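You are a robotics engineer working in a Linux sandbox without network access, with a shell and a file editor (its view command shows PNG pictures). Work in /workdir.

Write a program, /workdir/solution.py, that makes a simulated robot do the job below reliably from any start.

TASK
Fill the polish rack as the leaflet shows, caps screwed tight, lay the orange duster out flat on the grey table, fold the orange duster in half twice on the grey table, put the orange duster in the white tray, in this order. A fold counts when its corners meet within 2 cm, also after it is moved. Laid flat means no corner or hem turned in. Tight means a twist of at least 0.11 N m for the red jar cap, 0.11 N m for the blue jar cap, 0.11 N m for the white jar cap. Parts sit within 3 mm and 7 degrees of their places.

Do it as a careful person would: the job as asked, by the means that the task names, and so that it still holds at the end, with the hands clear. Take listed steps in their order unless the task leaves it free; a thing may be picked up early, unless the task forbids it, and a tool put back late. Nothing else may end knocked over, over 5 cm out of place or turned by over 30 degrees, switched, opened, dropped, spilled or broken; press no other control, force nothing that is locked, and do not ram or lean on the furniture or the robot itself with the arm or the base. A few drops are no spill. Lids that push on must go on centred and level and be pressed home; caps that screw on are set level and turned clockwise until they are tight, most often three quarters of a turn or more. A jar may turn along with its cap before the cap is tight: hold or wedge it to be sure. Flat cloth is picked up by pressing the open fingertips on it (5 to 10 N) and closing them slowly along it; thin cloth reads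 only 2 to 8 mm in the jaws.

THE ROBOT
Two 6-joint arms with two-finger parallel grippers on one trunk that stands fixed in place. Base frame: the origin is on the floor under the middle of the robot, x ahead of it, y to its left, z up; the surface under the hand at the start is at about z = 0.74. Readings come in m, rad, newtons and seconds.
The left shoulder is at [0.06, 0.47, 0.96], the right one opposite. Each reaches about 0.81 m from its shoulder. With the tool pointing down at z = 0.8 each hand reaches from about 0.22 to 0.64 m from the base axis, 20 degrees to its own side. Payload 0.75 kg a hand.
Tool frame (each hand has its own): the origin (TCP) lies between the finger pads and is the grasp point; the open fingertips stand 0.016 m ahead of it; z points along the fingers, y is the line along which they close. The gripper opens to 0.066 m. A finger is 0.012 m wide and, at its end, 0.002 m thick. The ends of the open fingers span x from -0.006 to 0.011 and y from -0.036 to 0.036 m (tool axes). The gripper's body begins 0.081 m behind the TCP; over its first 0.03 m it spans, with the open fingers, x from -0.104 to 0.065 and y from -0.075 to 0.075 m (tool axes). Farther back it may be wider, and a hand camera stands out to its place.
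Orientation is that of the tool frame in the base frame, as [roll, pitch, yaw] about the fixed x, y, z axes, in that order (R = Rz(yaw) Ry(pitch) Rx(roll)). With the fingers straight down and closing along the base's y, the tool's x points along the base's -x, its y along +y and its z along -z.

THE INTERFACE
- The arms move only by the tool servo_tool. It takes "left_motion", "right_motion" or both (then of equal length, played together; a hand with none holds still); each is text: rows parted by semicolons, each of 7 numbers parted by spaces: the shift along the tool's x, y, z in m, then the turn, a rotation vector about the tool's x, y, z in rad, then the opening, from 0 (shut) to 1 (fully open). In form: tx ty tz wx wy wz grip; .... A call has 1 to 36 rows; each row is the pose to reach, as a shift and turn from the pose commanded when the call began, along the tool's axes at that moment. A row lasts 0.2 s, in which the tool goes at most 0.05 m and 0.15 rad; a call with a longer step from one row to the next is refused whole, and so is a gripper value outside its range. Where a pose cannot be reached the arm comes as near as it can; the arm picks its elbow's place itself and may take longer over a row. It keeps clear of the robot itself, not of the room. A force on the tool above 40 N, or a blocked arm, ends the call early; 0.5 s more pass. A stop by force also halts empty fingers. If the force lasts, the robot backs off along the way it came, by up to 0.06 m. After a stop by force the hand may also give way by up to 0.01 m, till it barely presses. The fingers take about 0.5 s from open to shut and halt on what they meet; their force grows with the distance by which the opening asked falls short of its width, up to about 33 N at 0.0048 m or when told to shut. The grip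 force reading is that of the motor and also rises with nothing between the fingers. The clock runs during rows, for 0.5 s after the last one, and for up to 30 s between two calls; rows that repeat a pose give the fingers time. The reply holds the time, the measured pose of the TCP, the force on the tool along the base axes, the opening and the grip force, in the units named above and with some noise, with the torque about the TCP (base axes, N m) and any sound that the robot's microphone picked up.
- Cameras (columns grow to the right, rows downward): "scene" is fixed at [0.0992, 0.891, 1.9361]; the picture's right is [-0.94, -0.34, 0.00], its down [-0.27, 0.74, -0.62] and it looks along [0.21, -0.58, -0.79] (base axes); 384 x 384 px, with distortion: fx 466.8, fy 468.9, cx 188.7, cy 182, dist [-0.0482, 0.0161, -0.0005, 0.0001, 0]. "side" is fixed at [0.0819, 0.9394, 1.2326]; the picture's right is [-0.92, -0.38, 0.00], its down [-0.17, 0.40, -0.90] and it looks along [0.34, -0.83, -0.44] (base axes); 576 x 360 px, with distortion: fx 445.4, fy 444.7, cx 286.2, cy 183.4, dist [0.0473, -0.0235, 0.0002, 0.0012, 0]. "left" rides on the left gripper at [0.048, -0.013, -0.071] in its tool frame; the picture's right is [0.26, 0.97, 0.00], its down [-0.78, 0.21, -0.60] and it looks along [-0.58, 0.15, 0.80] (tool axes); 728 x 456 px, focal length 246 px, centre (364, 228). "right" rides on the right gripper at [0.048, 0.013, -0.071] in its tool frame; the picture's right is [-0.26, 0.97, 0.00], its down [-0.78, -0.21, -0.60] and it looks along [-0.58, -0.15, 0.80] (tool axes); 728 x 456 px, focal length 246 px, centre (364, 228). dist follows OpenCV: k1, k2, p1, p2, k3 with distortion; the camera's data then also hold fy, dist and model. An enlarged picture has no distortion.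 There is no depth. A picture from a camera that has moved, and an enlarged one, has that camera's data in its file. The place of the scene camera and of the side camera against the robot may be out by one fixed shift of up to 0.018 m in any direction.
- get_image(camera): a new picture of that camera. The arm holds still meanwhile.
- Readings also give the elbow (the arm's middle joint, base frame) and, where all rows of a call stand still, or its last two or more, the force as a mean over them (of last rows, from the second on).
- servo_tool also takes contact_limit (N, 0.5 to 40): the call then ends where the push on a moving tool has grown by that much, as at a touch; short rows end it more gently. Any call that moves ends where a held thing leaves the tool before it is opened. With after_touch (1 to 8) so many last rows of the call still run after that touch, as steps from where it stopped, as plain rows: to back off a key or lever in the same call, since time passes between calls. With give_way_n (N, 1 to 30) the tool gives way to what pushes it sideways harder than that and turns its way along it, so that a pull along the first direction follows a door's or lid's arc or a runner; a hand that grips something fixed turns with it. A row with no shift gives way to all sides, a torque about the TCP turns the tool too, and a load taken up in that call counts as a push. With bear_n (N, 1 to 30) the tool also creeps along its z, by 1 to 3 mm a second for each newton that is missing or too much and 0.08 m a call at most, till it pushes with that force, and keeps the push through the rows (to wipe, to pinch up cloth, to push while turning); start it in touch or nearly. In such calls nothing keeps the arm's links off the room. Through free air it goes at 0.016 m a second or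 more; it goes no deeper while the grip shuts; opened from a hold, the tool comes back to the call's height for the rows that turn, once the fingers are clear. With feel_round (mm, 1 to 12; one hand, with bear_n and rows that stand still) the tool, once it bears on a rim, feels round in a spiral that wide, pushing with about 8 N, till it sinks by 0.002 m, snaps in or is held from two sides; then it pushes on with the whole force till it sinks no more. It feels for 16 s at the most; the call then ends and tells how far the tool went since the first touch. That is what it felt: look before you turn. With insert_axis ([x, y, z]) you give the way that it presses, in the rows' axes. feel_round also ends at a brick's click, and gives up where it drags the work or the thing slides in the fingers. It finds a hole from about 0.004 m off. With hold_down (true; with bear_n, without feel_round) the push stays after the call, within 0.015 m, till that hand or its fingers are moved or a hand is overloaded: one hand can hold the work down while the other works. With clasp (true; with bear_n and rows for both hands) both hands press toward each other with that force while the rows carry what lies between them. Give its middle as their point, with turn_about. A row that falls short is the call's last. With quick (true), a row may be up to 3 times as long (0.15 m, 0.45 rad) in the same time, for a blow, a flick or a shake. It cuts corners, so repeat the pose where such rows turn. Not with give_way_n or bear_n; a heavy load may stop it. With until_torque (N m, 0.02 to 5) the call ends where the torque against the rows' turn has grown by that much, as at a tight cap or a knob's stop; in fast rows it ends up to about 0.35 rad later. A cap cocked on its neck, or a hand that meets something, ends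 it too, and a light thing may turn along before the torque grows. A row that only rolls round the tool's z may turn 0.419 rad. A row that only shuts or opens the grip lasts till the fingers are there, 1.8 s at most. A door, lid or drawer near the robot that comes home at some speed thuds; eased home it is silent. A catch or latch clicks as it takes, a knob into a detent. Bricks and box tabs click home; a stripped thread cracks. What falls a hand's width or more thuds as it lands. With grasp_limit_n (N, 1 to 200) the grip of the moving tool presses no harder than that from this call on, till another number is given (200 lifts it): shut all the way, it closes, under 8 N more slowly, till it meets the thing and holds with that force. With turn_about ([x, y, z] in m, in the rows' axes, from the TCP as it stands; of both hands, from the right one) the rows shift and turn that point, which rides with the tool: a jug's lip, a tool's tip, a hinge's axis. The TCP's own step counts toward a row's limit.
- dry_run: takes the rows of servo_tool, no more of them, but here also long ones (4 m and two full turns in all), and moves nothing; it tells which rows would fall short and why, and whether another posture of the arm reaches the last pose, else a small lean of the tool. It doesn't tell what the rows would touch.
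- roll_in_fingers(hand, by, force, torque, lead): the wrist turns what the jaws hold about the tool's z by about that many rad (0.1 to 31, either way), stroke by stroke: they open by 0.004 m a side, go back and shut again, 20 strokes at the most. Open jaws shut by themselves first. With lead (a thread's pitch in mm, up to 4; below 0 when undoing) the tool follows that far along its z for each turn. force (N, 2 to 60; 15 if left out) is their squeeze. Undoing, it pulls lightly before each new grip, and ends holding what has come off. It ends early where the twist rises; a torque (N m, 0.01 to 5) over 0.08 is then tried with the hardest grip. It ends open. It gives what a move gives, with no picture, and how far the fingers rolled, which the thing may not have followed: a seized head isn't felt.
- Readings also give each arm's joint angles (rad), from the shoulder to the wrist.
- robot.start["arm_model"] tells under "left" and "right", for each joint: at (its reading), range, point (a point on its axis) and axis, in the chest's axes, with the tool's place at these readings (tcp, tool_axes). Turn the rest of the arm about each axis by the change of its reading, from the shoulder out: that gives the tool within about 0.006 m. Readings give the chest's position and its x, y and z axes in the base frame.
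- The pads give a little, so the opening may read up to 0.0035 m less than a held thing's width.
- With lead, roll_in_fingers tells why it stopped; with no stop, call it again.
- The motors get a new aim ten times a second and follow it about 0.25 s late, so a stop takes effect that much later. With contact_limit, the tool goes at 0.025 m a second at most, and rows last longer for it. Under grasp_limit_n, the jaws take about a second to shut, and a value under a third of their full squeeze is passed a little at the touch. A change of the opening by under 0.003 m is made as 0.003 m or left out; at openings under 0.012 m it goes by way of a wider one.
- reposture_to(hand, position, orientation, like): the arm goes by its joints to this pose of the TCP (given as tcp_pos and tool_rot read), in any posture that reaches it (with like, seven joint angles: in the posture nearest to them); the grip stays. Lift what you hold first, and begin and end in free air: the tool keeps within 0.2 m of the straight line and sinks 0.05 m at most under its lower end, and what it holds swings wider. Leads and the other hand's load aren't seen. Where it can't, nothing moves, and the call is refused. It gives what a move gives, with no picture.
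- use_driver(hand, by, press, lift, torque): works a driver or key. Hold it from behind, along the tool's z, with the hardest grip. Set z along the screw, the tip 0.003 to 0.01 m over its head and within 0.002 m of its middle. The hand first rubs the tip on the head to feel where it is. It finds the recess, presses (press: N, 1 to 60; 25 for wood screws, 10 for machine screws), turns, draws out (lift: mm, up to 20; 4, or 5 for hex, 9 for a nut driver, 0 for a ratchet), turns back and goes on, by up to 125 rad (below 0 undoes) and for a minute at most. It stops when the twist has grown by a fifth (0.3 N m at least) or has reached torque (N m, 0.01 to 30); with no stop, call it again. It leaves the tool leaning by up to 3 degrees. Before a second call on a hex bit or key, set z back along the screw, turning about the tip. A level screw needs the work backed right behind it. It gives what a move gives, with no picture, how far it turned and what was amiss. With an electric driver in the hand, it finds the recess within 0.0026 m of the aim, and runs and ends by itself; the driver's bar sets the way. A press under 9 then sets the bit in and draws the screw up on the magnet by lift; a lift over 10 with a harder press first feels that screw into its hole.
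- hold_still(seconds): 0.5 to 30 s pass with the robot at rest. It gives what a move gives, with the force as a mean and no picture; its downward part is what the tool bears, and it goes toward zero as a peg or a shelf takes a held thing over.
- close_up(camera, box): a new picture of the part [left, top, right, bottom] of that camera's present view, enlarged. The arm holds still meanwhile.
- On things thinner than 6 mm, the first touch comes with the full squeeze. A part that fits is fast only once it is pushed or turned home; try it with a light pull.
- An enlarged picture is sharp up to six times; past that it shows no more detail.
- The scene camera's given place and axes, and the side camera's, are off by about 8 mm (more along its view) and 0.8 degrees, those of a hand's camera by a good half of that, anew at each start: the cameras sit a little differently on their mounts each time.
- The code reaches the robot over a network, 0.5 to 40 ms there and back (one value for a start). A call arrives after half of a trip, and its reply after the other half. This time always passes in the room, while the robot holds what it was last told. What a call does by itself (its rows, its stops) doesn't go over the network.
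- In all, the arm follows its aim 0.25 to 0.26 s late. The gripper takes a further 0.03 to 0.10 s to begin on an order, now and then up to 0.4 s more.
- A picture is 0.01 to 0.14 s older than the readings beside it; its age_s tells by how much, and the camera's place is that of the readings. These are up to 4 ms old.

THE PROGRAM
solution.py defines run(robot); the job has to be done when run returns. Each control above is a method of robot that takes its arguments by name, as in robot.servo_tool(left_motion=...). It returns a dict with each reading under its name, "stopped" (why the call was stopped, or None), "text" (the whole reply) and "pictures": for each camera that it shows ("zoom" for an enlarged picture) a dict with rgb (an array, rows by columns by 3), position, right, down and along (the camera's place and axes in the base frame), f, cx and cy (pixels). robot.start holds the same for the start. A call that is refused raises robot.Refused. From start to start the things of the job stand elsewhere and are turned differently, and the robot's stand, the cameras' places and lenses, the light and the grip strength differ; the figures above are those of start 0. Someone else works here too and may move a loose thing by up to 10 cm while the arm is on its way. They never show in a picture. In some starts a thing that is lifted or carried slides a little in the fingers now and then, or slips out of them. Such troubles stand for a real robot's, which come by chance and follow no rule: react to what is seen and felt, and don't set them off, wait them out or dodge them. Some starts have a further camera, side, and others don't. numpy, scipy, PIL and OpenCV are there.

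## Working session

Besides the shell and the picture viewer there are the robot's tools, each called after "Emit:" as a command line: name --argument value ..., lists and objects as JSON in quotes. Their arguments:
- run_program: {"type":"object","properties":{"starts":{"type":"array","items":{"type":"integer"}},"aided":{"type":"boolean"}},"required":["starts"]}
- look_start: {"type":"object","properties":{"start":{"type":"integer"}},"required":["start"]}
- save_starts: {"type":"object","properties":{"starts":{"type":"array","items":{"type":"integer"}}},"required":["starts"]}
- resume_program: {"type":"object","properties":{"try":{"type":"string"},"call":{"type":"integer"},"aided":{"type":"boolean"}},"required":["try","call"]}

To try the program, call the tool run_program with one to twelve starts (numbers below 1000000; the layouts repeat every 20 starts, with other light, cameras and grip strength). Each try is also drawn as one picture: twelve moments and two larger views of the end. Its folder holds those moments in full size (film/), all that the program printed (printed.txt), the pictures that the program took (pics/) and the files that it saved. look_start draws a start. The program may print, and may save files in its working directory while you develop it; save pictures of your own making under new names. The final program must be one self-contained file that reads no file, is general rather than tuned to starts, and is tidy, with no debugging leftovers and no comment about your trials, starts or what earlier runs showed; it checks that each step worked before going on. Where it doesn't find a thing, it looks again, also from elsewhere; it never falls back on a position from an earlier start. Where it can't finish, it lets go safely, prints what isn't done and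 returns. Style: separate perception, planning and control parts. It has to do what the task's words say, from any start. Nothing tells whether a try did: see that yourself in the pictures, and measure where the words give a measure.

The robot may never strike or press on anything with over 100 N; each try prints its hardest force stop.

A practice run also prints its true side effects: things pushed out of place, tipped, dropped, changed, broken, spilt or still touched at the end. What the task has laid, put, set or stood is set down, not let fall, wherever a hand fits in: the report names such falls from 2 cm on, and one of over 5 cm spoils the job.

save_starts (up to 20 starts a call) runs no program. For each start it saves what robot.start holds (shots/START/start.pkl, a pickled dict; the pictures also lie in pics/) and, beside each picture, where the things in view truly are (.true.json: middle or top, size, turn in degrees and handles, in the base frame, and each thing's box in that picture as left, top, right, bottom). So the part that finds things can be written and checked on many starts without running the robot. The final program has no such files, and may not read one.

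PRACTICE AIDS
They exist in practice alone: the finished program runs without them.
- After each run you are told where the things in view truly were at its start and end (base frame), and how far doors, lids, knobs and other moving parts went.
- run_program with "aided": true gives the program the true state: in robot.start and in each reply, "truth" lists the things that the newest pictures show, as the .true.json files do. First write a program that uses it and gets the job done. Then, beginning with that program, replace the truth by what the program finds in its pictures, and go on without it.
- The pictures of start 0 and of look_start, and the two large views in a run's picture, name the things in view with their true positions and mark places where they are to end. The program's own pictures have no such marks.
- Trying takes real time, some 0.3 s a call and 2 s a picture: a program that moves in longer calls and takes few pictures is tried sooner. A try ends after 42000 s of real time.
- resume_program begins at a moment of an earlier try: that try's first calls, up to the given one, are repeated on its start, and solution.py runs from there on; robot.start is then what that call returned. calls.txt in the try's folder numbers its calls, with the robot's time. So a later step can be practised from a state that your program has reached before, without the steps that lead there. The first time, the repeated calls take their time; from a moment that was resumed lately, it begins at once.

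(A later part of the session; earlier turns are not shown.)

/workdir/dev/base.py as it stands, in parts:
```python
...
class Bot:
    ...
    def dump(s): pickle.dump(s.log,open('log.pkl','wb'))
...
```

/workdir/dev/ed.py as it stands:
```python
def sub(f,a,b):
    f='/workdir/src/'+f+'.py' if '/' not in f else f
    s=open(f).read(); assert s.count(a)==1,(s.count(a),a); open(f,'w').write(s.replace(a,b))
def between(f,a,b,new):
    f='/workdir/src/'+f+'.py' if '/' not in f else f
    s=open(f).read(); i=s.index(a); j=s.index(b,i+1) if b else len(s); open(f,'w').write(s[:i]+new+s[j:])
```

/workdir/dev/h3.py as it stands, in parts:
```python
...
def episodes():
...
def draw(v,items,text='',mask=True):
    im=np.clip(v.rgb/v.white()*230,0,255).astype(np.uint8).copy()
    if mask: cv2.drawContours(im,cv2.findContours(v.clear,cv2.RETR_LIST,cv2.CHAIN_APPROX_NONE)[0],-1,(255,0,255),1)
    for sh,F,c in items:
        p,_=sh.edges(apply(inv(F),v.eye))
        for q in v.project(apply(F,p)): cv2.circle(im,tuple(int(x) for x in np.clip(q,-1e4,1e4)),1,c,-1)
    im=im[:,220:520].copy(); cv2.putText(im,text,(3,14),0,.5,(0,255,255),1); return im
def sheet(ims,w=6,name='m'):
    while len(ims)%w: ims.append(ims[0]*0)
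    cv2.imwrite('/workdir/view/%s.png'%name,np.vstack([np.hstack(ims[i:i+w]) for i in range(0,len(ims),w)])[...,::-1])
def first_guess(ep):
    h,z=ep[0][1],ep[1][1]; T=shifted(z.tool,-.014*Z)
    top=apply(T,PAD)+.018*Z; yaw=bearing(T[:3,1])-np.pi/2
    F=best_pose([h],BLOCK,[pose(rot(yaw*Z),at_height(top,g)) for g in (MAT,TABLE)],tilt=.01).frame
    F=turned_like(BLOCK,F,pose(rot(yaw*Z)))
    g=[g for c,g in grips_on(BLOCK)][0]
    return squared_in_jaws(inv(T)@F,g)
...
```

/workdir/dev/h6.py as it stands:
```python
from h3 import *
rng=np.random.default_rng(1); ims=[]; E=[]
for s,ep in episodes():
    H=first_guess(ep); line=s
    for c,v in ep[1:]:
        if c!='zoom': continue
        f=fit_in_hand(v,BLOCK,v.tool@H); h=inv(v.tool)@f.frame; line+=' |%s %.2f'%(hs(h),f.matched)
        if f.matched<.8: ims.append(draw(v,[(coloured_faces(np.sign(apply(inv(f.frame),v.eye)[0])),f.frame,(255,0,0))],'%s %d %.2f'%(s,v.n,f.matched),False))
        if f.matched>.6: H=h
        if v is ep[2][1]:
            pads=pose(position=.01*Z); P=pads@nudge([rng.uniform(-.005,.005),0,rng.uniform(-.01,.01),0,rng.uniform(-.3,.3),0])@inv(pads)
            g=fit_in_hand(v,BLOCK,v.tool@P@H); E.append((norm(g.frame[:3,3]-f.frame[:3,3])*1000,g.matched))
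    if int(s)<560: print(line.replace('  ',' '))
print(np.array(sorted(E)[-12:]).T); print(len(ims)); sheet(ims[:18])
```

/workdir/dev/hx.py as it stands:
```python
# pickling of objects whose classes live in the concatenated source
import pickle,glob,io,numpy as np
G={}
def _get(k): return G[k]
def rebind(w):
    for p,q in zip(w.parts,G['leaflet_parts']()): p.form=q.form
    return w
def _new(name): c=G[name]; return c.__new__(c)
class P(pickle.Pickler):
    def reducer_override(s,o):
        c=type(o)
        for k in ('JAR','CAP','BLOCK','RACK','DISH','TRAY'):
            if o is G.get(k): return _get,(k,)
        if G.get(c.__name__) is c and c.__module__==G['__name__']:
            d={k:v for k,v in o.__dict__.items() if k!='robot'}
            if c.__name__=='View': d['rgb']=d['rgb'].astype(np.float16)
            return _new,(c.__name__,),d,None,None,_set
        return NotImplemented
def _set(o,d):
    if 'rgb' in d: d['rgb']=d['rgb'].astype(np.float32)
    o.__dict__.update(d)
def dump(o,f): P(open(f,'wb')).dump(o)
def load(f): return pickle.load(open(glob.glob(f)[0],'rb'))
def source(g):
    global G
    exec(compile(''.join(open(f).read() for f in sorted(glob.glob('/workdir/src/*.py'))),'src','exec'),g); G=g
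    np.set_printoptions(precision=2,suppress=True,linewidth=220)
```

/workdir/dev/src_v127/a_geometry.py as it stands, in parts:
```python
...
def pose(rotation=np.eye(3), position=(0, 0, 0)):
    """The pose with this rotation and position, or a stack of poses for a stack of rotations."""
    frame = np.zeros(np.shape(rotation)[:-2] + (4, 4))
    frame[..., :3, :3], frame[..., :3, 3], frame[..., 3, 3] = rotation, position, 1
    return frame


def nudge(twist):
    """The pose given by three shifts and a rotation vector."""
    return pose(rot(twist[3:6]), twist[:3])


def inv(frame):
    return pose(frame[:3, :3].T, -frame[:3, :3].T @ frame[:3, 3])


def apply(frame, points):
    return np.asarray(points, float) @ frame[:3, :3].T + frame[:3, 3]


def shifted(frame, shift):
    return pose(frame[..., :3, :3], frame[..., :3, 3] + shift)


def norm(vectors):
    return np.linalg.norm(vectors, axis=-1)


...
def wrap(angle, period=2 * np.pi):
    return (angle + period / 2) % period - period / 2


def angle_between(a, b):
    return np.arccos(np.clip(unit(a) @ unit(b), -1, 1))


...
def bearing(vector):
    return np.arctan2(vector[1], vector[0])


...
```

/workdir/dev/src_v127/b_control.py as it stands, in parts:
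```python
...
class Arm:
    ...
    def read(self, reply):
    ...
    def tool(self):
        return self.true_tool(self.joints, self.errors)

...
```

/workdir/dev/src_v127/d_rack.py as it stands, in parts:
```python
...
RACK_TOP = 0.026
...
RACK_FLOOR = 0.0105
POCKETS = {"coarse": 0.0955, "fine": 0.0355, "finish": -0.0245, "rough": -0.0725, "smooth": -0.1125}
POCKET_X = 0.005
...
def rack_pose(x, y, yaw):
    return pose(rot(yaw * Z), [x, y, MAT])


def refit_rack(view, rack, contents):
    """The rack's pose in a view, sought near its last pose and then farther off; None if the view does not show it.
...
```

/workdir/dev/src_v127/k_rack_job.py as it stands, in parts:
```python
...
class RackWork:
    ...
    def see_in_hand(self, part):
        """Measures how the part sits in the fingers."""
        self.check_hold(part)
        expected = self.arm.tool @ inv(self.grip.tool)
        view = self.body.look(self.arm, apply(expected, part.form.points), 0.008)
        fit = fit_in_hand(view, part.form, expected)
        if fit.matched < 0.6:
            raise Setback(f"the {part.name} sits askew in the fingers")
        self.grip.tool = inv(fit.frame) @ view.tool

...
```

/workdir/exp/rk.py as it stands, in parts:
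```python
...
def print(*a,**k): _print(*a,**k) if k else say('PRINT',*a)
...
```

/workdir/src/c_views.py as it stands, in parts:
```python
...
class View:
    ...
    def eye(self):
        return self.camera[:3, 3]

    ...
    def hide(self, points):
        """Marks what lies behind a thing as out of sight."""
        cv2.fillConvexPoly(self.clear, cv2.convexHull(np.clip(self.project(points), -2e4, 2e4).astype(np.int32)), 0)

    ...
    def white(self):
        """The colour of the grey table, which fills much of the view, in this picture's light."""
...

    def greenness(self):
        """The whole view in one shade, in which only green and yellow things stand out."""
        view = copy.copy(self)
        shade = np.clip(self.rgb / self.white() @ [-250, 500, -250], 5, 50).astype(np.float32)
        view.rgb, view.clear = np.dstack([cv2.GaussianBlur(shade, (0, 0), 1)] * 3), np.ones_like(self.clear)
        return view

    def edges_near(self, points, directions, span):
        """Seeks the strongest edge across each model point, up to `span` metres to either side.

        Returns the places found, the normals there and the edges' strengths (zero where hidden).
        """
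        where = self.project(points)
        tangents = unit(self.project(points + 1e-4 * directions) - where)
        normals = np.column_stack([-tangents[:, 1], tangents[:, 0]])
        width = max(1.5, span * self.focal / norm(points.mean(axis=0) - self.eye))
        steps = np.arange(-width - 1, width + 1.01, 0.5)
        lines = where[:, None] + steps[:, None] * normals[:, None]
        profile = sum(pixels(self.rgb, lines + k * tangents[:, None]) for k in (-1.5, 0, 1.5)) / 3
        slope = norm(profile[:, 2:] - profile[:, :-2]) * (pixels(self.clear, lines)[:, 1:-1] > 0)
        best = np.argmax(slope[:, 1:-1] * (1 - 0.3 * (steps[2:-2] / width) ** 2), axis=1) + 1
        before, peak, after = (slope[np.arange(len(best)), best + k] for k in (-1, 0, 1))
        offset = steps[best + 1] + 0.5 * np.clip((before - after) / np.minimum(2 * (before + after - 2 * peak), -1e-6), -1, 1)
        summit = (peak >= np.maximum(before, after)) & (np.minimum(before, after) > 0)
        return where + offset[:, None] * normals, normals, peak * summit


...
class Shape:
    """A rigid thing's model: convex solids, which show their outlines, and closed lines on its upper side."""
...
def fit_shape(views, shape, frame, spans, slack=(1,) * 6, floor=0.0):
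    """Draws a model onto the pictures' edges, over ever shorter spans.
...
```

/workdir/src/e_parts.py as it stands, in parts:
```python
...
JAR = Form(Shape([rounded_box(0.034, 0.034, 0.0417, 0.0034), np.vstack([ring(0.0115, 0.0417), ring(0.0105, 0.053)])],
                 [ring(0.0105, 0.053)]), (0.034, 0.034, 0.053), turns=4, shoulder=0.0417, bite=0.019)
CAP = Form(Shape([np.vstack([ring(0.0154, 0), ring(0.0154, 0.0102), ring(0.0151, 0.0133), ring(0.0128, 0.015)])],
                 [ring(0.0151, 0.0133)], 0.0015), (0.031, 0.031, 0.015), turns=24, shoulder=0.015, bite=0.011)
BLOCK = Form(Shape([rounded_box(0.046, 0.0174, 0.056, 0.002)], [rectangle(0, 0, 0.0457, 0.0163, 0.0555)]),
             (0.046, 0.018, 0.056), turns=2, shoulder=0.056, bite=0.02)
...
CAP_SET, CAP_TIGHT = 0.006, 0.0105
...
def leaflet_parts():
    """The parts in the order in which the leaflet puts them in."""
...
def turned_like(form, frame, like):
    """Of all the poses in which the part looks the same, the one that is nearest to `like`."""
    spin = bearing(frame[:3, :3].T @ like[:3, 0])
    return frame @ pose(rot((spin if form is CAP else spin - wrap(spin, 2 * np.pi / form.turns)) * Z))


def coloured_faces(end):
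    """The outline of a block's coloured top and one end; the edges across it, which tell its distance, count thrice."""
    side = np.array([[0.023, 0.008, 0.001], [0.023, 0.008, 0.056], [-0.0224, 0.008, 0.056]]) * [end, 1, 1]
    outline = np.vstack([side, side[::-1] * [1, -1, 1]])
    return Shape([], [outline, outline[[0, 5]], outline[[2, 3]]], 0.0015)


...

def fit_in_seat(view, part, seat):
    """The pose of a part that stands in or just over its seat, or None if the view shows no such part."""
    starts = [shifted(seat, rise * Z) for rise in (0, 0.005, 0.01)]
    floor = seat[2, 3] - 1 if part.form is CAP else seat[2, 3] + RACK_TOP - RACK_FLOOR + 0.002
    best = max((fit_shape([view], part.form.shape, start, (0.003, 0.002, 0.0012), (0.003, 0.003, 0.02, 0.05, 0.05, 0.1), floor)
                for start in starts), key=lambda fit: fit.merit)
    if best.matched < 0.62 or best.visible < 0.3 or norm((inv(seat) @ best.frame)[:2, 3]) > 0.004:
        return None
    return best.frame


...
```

View /workdir/view/m.png

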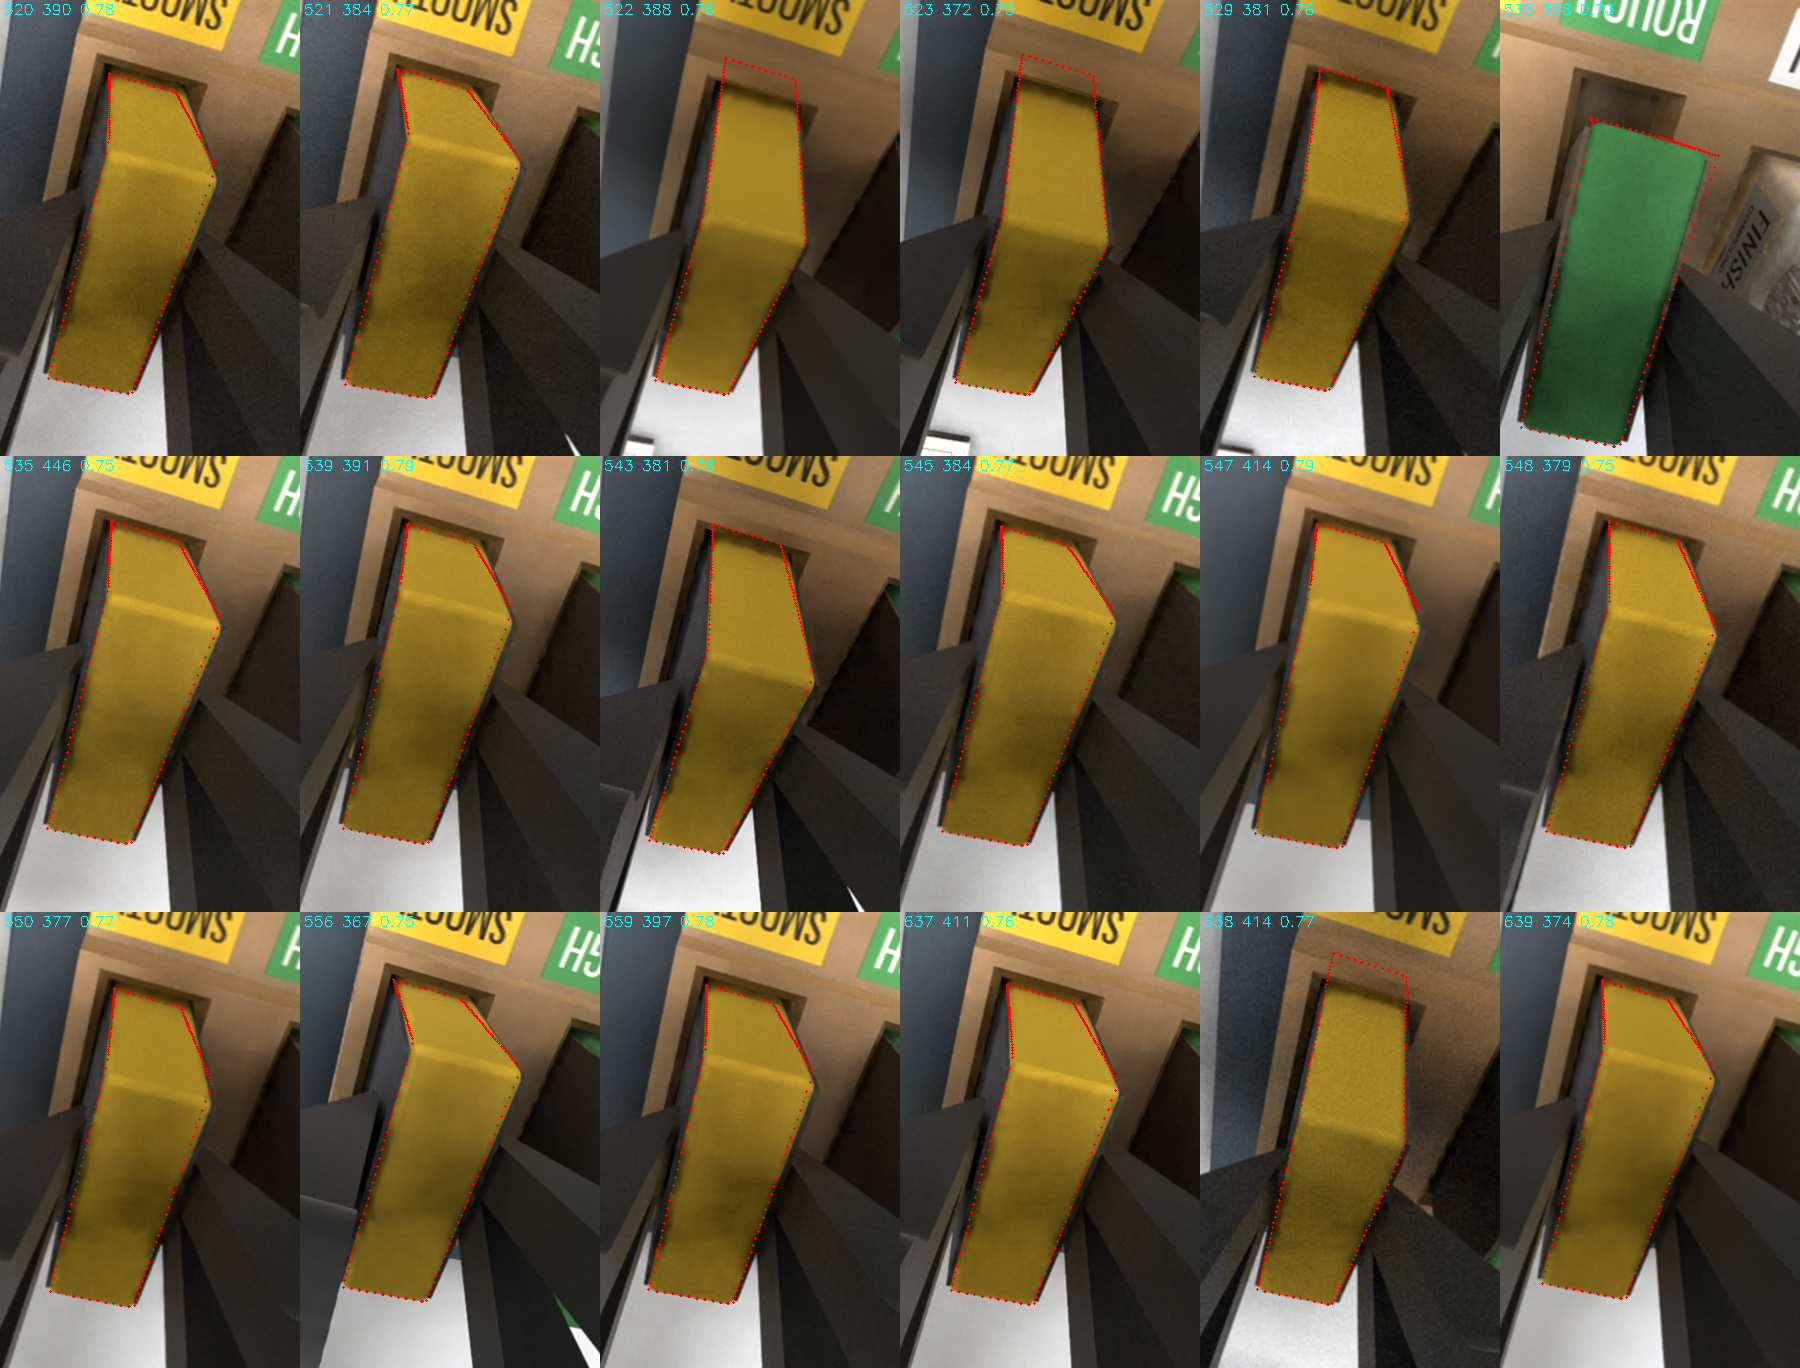

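```bash
cd /workdir && python3 - <<'E'
exec(open('dev/ed.py').read())
between('e_parts','def coloured_faces(','def fit_in_seat(','''class ColouredFaces:
    """A model of a block's coloured top and nearer end. The edges across them, which tell its distance, count thrice."""

    @staticmethod
    def edges(eye):
        side = np.array([[0.023, 0.008, 0.001], [0.023, 0.008, 0.056], [-0.0224, 0.008, 0.056]]) * [np.sign(eye[0]), 1, 1]
        side = side if abs(eye[0]) > 0.023 else side[1:]
        pairs = np.stack([side, side * [1, -1, 1]], axis=1)
        return Shape([], [np.vstack([side, pairs[::-1, 1]]), pairs[0], pairs[-1]], 0.0015).edges(eye)


def fit_in_hand(view, form, expected):
    """The pose of a held part, which may have slid or swivelled between the jaws."""
    jaw_axis = np.abs(view.tool[:3, 1] @ expected[:3, :3])
    shape, spans, play, enough = form.shape, (0.004, 0.0025, 0.0015, 0.001), 0.004, 0.8
    if form is BLOCK and jaw_axis[1] > 0.9:
        view = view.greenness()
        shape, spans, play, enough = ColouredFaces, (0.007, 0.007, 0.004, 0.0025, 0.002), 0.02, 0.92
    slack = (0.01,) * 3 + ((0.1,) * 3 if form is CAP else tuple(play + 0.2 * jaw_axis ** 2))
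    pads, fits = view.tool @ pose(position=0.01 * Z), []
    for swivel, slide in itertools.product((0, -0.17, 0.17, -0.38, 0.38, -0.65, 0.65), (0, 0.005, -0.005)):
        start = pads @ nudge([0, 0, slide, 0, swivel, 0]) @ inv(pads) @ expected
        fits.append(fit_shape([view], shape, start, spans, slack))
        if fits[-1].matched > enough:
            break
    best = max(fits, key=lambda fit: fit.matched - 8 * norm(fit.frame[:3, 3] - expected[:3, 3]))
    best.frame = turned_like(form, best.frame, expected)
    return best


''')
E
cd dev; sed -i 's/coloured_faces(np.sign(apply(inv(f.frame),v.eye)\[0\]))/ColouredFaces/; s/if int(s)<560/if s in("520","524","533","535","539","545","547","633","636","650")/' h6.py; python3 h6.py; cd ..; python3 dev/h2.py
cat > dev/h7.py <<'E'
"""collects in-hand views of jars and caps"""
import sys; sys.path.insert(0,'/workdir/dev')
from t80 import *
os.makedirs('/workdir/dev/hand2',exist_ok=True)
for d in sorted(glob.glob('/workdir/runs/126*')+glob.glob('/workdir/runs/111*')):
    out=[]; prev=None
    for f in sorted(glob.glob(d+'/v/0[0-4]*.pkl')):
        try: v=hx.load(f)
        except Exception: continue
        if .026<v.opening<.038 and v.tool[1,3]>0:
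            if prev is not None and prev.opening>.04: out.append(('hover',prev))
            out.append(('zoom' if v.focal>260 else 'wide',v))
        prev=v
    if out: hx.dump(out,'/workdir/dev/hand2/%s.pkl'%os.path.basename(d)); print(d[-12:],''.join((' %d'%v.n if c=='hover' else c[0]) for c,v in out),flush=True)
E
python3 dev/h7.py
```

```text
520 | 0.8 -0.2 52.3 sw 0.6 0.85 | 0.6 -0.4 52.7 sw 0.7 0.96 | -1.7  0.5 53.1 sw 3.6 0.81
520 | 1.2 -0.6 51.7 sw 0.7 0.92 | 1.1 -0.3 52.0 sw 0.6 0.97 | 1.0 -0.2 52.2 sw 0.7 0.92
524 | 1.4 -0.8 50.8 sw 0.2 0.86 | 1.5 -0.4 52.8 sw 0.2 0.97 | -0.6 -0.1 53.5 sw 2.7 0.84
524 | 1.8 -0.5 51.4 sw -0.5 0.92 | 2.4 -0.8 51.7 sw -0.7 0.95 | 2.7 -0.9 51.8 sw -1.3 0.86
533 | 3.0 -1.2 46.7 sw -0.8 0.76 | 2.0 -1.3 52.7 sw 0.1 0.96 | 4.5 -0.6 52.8 sw -3.1 0.97 | 5.3 -0.4 52.4 sw -3.3 0.97 | 5.3 -0.7 52.3 sw -3.7 0.91 | 4.8 -0.1 52.5 sw -3.1 0.96 | 4.9 -0.5 52.6 sw -3.1 0.95 | 2.6 -0.0 52.7 sw -0.5 0.82
533 | 11.8  0.2 51.1 sw-12.1 0.96 | 11.8  0.0 52.1 sw-12.2 0.98 | 2.0  0.3 52.4 sw 0.4 0.92 | 1.9  0.3 52.0 sw 0.7 0.97 | 2.1  0.4 51.9 sw 0.7 0.95 | 1.5  0.7 52.9 sw 1.2 0.85
535 | 2.2 -0.3 50.3 sw -0.7 0.80 | 1.7  0.0 52.7 sw -0.4 0.95 |-11.0  0.5 47.9 sw 18.6 0.94 |-10.7  0.6 47.7 sw 18.8 0.94 | -9.6  1.7 47.7 sw 18.5 0.93 |-11.2  1.9 47.5 sw 20.1 0.91
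535 | 2.0 -1.0 53.0 sw -0.6 0.96 | 2.9  0.7 52.9 sw -0.3 0.97 | 3.5  0.8 47.3 sw -1.9 0.95
535 | 2.1 -1.3 52.4 sw -1.4 0.88 | 1.9 -0.9 52.8 sw -1.6 0.96 | -1.5 -0.6 53.8 sw 2.6 0.75
539 | 1.6 -1.0 49.4 sw 0.6 0.92 | 0.9 -1.0 51.7 sw 0.7 0.97 | -1.0 -0.4 51.5 sw 3.3 0.84
539 | 0.5  0.5 51.4 sw 1.0 0.90 | 0.1  0.6 51.9 sw 1.0 0.97 | -2.9  1.1 52.3 sw 5.2 0.79
545 | 0.9 -0.8 51.9 sw 0.3 0.95 | 0.5 -0.8 52.2 sw 0.5 0.95 | -0.6 -0.3 52.3 sw 2.4 0.91
545 | 1.3 -1.0 51.3 sw 0.8 0.97 | 1.2 -1.0 52.0 sw 0.7 0.96 | -1.7 -0.5 52.3 sw 4.1 0.76
547 | 2.6 -0.3 49.7 sw -0.5 0.87 | 1.8 -0.1 52.1 sw 0.2 0.95 | -1.2  0.2 52.5 sw 4.5 0.82 | 0.8 -1.6 51.7 sw 1.5 0.96 | 0.9 -1.4 51.7 sw 1.5 0.97 | -2.4 -1.4 52.5 sw 5.2 0.81
547 | -1.7  1.0 59.5 sw 1.0 0.94 | -1.5  1.4 59.5 sw 0.9 0.96 | -4.2  0.9 59.5 sw 4.9 0.83
547 | 0.8  0.4 48.9 sw 0.1 0.87 | 0.6  0.6 52.3 sw 0.7 0.96 | -3.1  1.4 52.7 sw 5.6 0.80
633 | 1.4 -1.0 50.8 sw -0.3 0.93 | 1.1 -1.0 51.0 sw -0.3 0.92 | 2.5 -1.2 50.5 sw -0.4 0.96 | 1.3 -1.1 51.2 sw -0.4 0.93 | 7.7 -1.3 48.3 sw -8.1 0.66
633 | 10.6 -1.0 50.0 sw-12.2 0.96 | 10.2 -1.3 50.4 sw-12.3 0.95 | 7.3 -0.6 52.4 sw -7.9 0.77
636 | 0.9 -1.0 52.0 sw 1.4 0.96 | -0.4 -2.2 51.9 sw 1.4 0.96 | -0.2 -2.1 51.7 sw 0.9 0.80
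636 | 0.6 -0.5 51.5 sw 0.9 0.96 | 0.6 -0.9 51.8 sw 0.7 0.97 | -2.6 -0.1 53.0 sw 4.1 0.73
650 | 0.9 -0.1 51.3 sw 0.9 0.92 | 1.1 -0.4 52.4 sw 1.1 0.96 | -1.0  0.1 53.0 sw 3.6 0.86
650 | 1.2 -0.6 51.5 sw 0.3 0.94 | 1.5 -0.5 51.6 sw 0.2 0.95 | 0.4  0.0 51.9 sw 1.8 0.92
650 | 1.1 -1.2 51.2 sw 0.6 0.91 | 1.1 -1.3 51.7 sw 0.3 0.97 | -1.3 -0.8 52.6 sw 3.1 0.80
[[0.1  0.1  0.1  0.11 0.11 0.11 0.12 0.12 0.17 0.17 0.17 0.19]
 [0.95 0.93 0.97 0.97 0.94 0.93 0.97 0.96 0.96 0.95 0.96 0.96]]
27
[575.7 328.5 746. ] y1.7 t0.0 [-0.    0.02 -0.02 -0.12  0.08  0.08  0.   -0.   -0.   -0.    0.   -0.01 -0.    0.   -0.  ]
432 tool [452.5 213.6 812.8] y-179.3 t178.4 held [ 1.9 -0.1 52.1] y178.9 t178.5 1.0 0.94
436 tool [581.2 262.7 839. ] y-177.8 t177.4 held [ 1.9 -0.3 52.2] y178.8 t178.1 1.0 0.93
437 rack [576.9 331.  746.5] y1.2 t0.2 miss [-6.6  3.6 29.8] y2.2 t2.9
443 tool [573.9 259.8 826.3] y1.1 t172.0 held [ 2.1 -0.2 52.1] y178.8 t178.2 1.0 0.95
444 rack [574.6 329.3 746.5] y1.3 t0.2 miss [ 1.9  2.9 17.6] y-179.1 t8.1
456 tool [560.8 257.7 809.6] y0.1 t175.7 held [-0.7  1.2 50.5] y-179.9 t175.7 1.0 0.71
111_start540  83zzwz 111zzwz 141zzwz 172zzwz 227zzwz 277zzwz
111_start543  78zzwz 109zzwz 137zzwz 168zzwz 222zzwz 276zzwz
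111_start545  81zzwz 109zzwz 139zzwz 170zzwz 225zzwz 278zzwz
111_start547  82zzwz 109zzwz 138zzwz 166zzwz 216zzwz 264zzwz
111_start548  82zzwz 110zzwz 142zzwz 173zzwz 223zzwz 278zzwz
111_start550  81zzwz 110zzwz 141zzwz 172zzwz 221zzwz 277zzwz
111_start552  78zzwz 106zzwz 135zzwz 163zzwz 219zzwz 266zzwz
111_start554  82zzwz 112zzwz 140zzwz 173zzwz 229zzwz 281zzwz
111_start556  81zzwz 110zzwz 139zzwz 166zzwz 218zzwz 266zzwz
111_start557  83zzwz 114zzwz 143zzwz 169zzwz 218zzwz 274zzwz
111_start559  79zzwz 109zzwz 137zzwz 165zzwz 215zzwz 266zzwz
126_start632  100zz 137zzwz 175zzwz 202zzwz 232zzwz 280zzwz 338zzwz
126_start633  85zzwz 111zzwz 143zzwz 170zzwz 223zzwz 307zzwz
126_start634  84zzwz 114zzwz 148zzwz 178zzwz 232zzwz 281zzwz
126_start635  82zzwz 113zzwz 141zzwz 174zzwz 225zzwz 279zzwz
126_start636  82zzwz 111zzwz 140zzwz 170zzwz 225zzwz 277zzwz
126_start637  84zzwz 114zzwz 141zzwz 170zzwz 267zzwz 316zzwz
126_start638  114zzwz 142zzwz 171zzwz 202zzwz 255zzwz 305zzwz
126_start639  78zzwz 113zzwz 142zzwz 173zzwz 217zzwz 272zzwz
126_start640  83zzwz 110zzwz 139zzwz 167zzwz 220zzwz 277zzwz
126_start641  80zzwz 108zzwz 136zzwz 168zzwz 225zzwz 279zzwz
126_start644  91zzwz 118zzwz 148zzwz 181zzwz 229zzwz 283zzwz
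126_start650  79zzwz 109zzwz 139zzwz 171zzwz 220zzwz 267zzwz
```

```bash
cd /workdir && python3 - <<'E'
exec(open('dev/ed.py').read())
between('c_views','    def greenness(self','    def edges_near(','''    def showing_only(self, yellow):
        """The whole view in one shade, in which only yellow things stand out, or else only green ones."""
        red, green, blue = np.moveaxis(self.rgb / self.white(), -1, 0)
        shade = np.clip(250 * (2 * green - red - blue) * ((red > green) == yellow), 5, 50).astype(np.float32)
        view = copy.copy(self)
        view.rgb, view.clear = np.dstack([cv2.GaussianBlur(shade, (0, 0), 1)] * 3), np.ones_like(self.clear)
        return view

''')
sub('e_parts','def fit_in_hand(view, form, expected):','def fit_in_hand(view, part, expected):')
sub('e_parts','''    jaw_axis = np.abs(view.tool[:3, 1] @ expected[:3, :3])
''','''    form, jaw_axis = part.form, np.abs(view.tool[:3, 1] @ expected[:3, :3])
''')
sub('e_parts','view = view.greenness()','view = view.showing_only(yellow=part.tint[0] > 0)')
sub('k_rack_job','fit_in_hand(view, part.form, expected)','fit_in_hand(view, part, expected)')
E
cd dev; cat > h6.py <<'E'
from h3 import *
rng=np.random.default_rng(1); ims=[]; E=[]; R=[]; P8=leaflet_parts()
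for s,ep in episodes():
    H=H0=first_guess(ep); c=ep[1][1].rgb[290:310,345:365].mean((0,1)); p=P8[7 if c[0]>c[1] else 6]; r=[]
    for c,v in ep[1:3]:
        f=fit_in_hand(v,p,v.tool@H); H=inv(v.tool)@f.frame; r.append([*(H[:3,3]*1000),np.degrees(np.arcsin(H[0,2])-np.arcsin(H0[0,2])),f.matched])
        ims.append((f.matched,draw(v,[(ColouredFaces,f.frame,(255,0,0))],'%s %d %.2f'%(s,v.n,f.matched),False)))
        pads=pose(position=.01*Z); P=pads@nudge([rng.uniform(-.005,.005),0,rng.uniform(-.01,.01),0,rng.uniform(-.3,.3),0])@inv(pads)
        g=fit_in_hand(v,p,v.tool@P@H); E.append((norm(g.frame[:3,3]-f.frame[:3,3])*1000,g.matched))
    R.append((p is P8[7],r))
for y in (0,1):
    A=np.array([r for k,r in R if k==y]); print(y,'median',np.median(A,0),'min matched',A[...,4].min(0),'repeat rms',np.sqrt(((A[:,0]-A[:,1])**2).mean(0)),'max',np.abs(A[:,0]-A[:,1]).max(0))
print(np.array(sorted(E)[-8:]).T); sheet([i for m,i in sorted(ims,key=lambda x:x[0])[:12]])
E
time python3 h6.py
```

```text
0 median [[ 1.33 -0.54 52.56 -0.23  0.96]
 [ 1.31 -0.48 52.76 -0.22  0.96]] min matched [0.91 0.92] repeat rms [0.37 0.43 0.91 0.19 0.02] max [1.33 1.76 4.39 0.88 0.04]
1 median [[ 1.95 -0.49 51.32  0.05  0.96]
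 [ 1.94 -0.58 51.98 -0.2   0.96]] min matched [0.93 0.93] repeat rms [0.33 0.29 0.55 0.19 0.01] max [1.24 0.75 1.09 0.36 0.04]
[[0.31 0.31 0.33 0.34 0.37 0.44 0.47 0.48]
 [0.95 0.98 0.96 0.96 0.96 0.95 0.95 0.94]]
real	0m25.797s
user	0m24.691s
sys	0m0.577s
```

View /workdir/view/m.png

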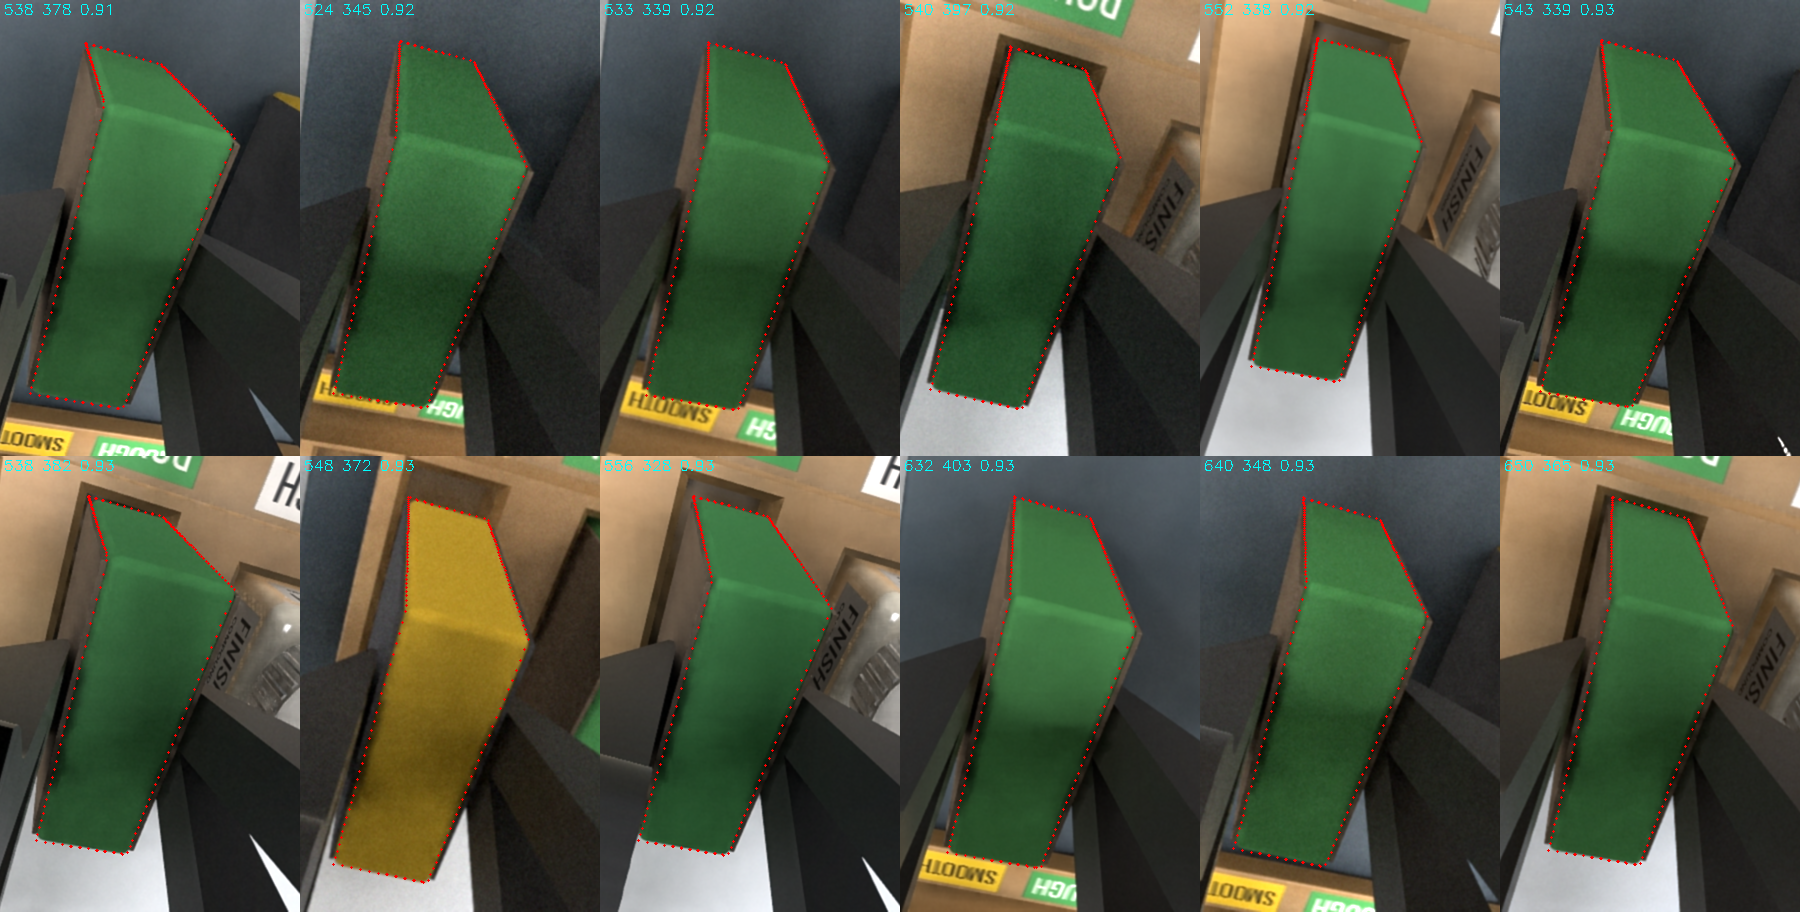

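```bash
cd /workdir && sed -i 's/((red > green) == yellow)/((red > 0.9 * green) == yellow)/' src/c_views.py && cd dev && cat > h8.py <<'E'
from h3 import *
P8=leaflet_parts(); out=[]
def seat(rack,p): return rack@pose(position=[POCKET_X,POCKETS[p.pocket],RACK_FLOOR+(JAR.size[2]-CAP_TIGHT if p.form is CAP else 0)])
for s,ep in episodes():
    d=glob.glob('/workdir/runs/%s_start%s'%(126 if int(s)>600 else 111 if int(s)>=540 else 100,s))[0]
    H=first_guess(ep); c=ep[1][1].rgb[290:310,345:365].mean((0,1)); k=7 if c[0]>c[1] else 6; p=P8[k]; last=ep[-1][1]
    F=last.tool@H; rack=rack_pose(*F[:2,3],wrap(bearing(F[:3,0]),np.pi))@pose(position=[-POCKET_X,-POCKETS[p.pocket],0])
    cont=[apply(seat(np.eye(4),q),q.form.points) for q in P8[:k]]
    w=[v for c,v in ep if c=='wide'][-1]; w.hide(apply(w.tool@H,BLOCK.points)); r1=refit_rack(w,rack,cont)
    fs=[f for f in sorted(glob.glob(d+'/v/0*.pkl')) if int(f[-8:-4])>last.n][:2]; w2,z2=map(hx.load,fs)
    r2=refit_rack(w2,r1 if r1 is not None else rack,cont)
    if r1 is None or r2 is None or z2.focal<260: print(s,'skip',r1 is None,r2 is None); continue
    out.append((s,k,last,seat(r1,p),z2,seat(r2,p)))
hx.dump(out,'/workdir/dev/seated.pkl')
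E
python3 h8.py; cat > h9.py <<'E'
from h3 import *
P8=leaflet_parts()
def new(view,part,seat):
    v=view.showing_only(part.tint[0]>0); floor=seat[2,3]+RACK_TOP-RACK_FLOOR+.002
    return max((fit_shape([v],ColouredFaces,shifted(seat,r*Z),(.007,.004,.0025,.002),(.003,.003,.02,.05,.05,.1),floor) for r in (0,.005,.01)),key=lambda f:f.merit)
def old(view,part,seat):
    floor=seat[2,3]+RACK_TOP-RACK_FLOOR+.002
    return max((fit_shape([view],BLOCK.shape,shifted(seat,r*Z),(.003,.002,.0012),(.003,.003,.02,.05,.05,.1),floor) for r in (0,.005,.01)),key=lambda f:f.merit)
R=[];ims=[];N=[]
for s,k,a,sa,b,sb in hx.load('/workdir/dev/seated.pkl'):
    r=[]
    for v,S in ((a,sa),(b,sb)):
        fs=[g(v,P8[k],S) for g in (old,new)]
        for f in fs: d=inv(S)@f.frame; r.append([*(d[:3,3]*1000),np.degrees(angle_between(d[:3,2],Z)),f.matched])
    ims.append((fs[1].matched-abs(r[3][2])/20,draw(v,[(BLOCK.shape,fs[0].frame,(0,0,255)),(ColouredFaces,fs[1].frame,(255,0,0))],'%s %d %.1f %.1f'%(s,v.n,r[2][2],r[3][2]),False)))
    R.append(r); N.append((s,k))
R=np.array(R)
for j,n in enumerate(('held old','held new','free old','free new')): print(n,np.percentile(R[:,j],[0,10,50,90,100],axis=0).T.round(2).tolist())
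for n,r in zip(N,R):
    if r[2,2]>2 or r[3,2]>2 or r[2,4]<.62 or norm(r[1,:2])>4: print(n,r.round(1).tolist())
sheet([i for m,i in sorted(ims,key=lambda x:x[0])[:12]])
E
time python3 h9.py
```

```text
522 skip False True
633 skip True False
held old [[-1.82, -0.42, 0.35, 1.26, 1.76], [-1.85, -0.55, 0.1, 0.77, 1.15], [-2.74, -2.03, -0.46, 0.76, 12.51], [0.1, 0.38, 0.86, 1.34, 1.82], [0.64, 0.73, 0.84, 0.95, 1.0]]
held new [[-2.86, -0.71, 0.23, 1.04, 2.37], [-1.11, -0.89, -0.21, 0.36, 1.93], [-3.08, -2.23, -0.93, 0.36, 12.02], [0.44, 0.77, 1.48, 2.22, 3.21], [0.91, 0.96, 0.98, 0.99, 1.0]]
free old [[-1.63, -0.61, -0.1, 0.48, 1.01], [-2.08, -0.75, -0.27, 0.33, 0.86], [-4.03, -2.0, -0.99, 2.96, 7.63], [0.04, 0.15, 0.39, 0.89, 1.56], [0.6, 0.69, 0.84, 0.93, 0.96]]
free new [[-0.84, -0.55, -0.01, 0.41, 0.81], [-0.93, -0.81, -0.29, 0.18, 0.91], [-4.05, -1.74, -1.05, -0.62, 3.48], [0.07, 0.12, 0.33, 0.61, 1.06], [0.92, 0.95, 0.97, 0.99, 0.99]]
('521', 6) [[0.1, 0.4, -1.1, 1.1, 0.8], [-0.2, 0.1, -1.4, 1.9, 1.0], [-0.8, -0.0, 6.4, 1.6, 0.7], [-0.7, -0.1, -0.7, 0.6, 1.0]]
('526', 6) [[0.3, -0.2, -1.0, 1.0, 0.8], [0.8, -0.6, -2.2, 1.6, 1.0], [-0.2, -0.3, 3.2, 0.8, 0.9], [0.3, -0.4, -0.7, 0.3, 1.0]]
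('531', 6) [[0.1, -1.2, -0.4, 0.7, 0.6], [1.2, -1.0, -1.9, 0.8, 1.0], [-1.1, -2.1, 3.1, 0.9, 0.7], [0.6, -0.8, -0.9, 0.2, 1.0]]
('535', 6) [[1.1, 0.0, -0.1, 1.4, 0.7], [1.0, 0.2, -0.5, 1.0, 0.9], [-0.6, 0.9, 6.2, 0.8, 0.7], [-0.8, 0.9, 3.5, 0.3, 0.9]]
('540', 6) [[-0.1, -0.3, -0.7, 1.1, 0.7], [-0.1, -0.2, -1.3, 1.9, 1.0], [-0.5, -0.3, 2.6, 0.6, 0.8], [-0.4, -0.3, -0.9, 0.5, 1.0]]
('540', 6) [[0.2, 0.5, -1.5, 1.3, 0.9], [0.4, -0.4, -2.1, 1.6, 0.9], [-0.1, -0.6, 2.5, 1.0, 0.8], [-0.1, -0.9, -0.6, 0.5, 1.0]]
('547', 6) [[-0.9, -0.6, -2.7, 1.2, 0.8], [-0.8, -0.1, -2.5, 0.6, 1.0], [0.8, 0.1, 3.9, 0.8, 0.6], [0.3, -0.1, -1.3, 0.1, 1.0]]
('556', 6) [[0.8, 0.3, 0.1, 1.1, 0.9], [0.8, -0.3, -0.7, 2.0, 1.0], [-0.0, -0.3, 2.0, 0.7, 0.8], [-0.1, -0.6, -0.7, 0.6, 0.9]]
('559', 6) [[1.2, 0.1, 0.3, 1.1, 0.7], [0.8, -0.6, -0.3, 2.6, 0.9], [-1.5, -1.9, 6.1, 0.3, 0.6], [0.2, -0.8, -0.8, 0.1, 1.0]]
('633', 6) [[-0.4, 0.6, -1.8, 0.6, 0.9], [-0.7, 0.0, -2.1, 1.5, 1.0], [-0.6, -0.3, 7.6, 1.4, 0.8], [-0.6, -0.2, -0.6, 0.6, 0.9]]
('635', 6) [[-0.1, -0.1, -1.4, 0.8, 0.8], [0.3, 0.2, -2.5, 1.5, 1.0], [-1.6, -1.7, 2.4, 1.0, 0.6], [-0.1, -0.6, -1.6, 0.2, 1.0]]
('640', 6) [[0.1, -0.4, -0.5, 1.3, 0.8], [0.2, -0.3, -1.2, 2.1, 1.0], [-0.2, -0.7, 2.2, 0.5, 0.8], [-0.0, -0.7, -0.7, 0.6, 1.0]]
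('650', 6) [[0.7, 0.6, -0.4, 1.2, 0.8], [0.2, 0.2, -0.8, 2.1, 1.0], [-0.8, 0.1, 4.6, 1.1, 0.7], [-0.4, 0.1, -0.9, 0.1, 1.0]]
real	0m23.052s
user	0m22.297s
sys	0m0.735s
```

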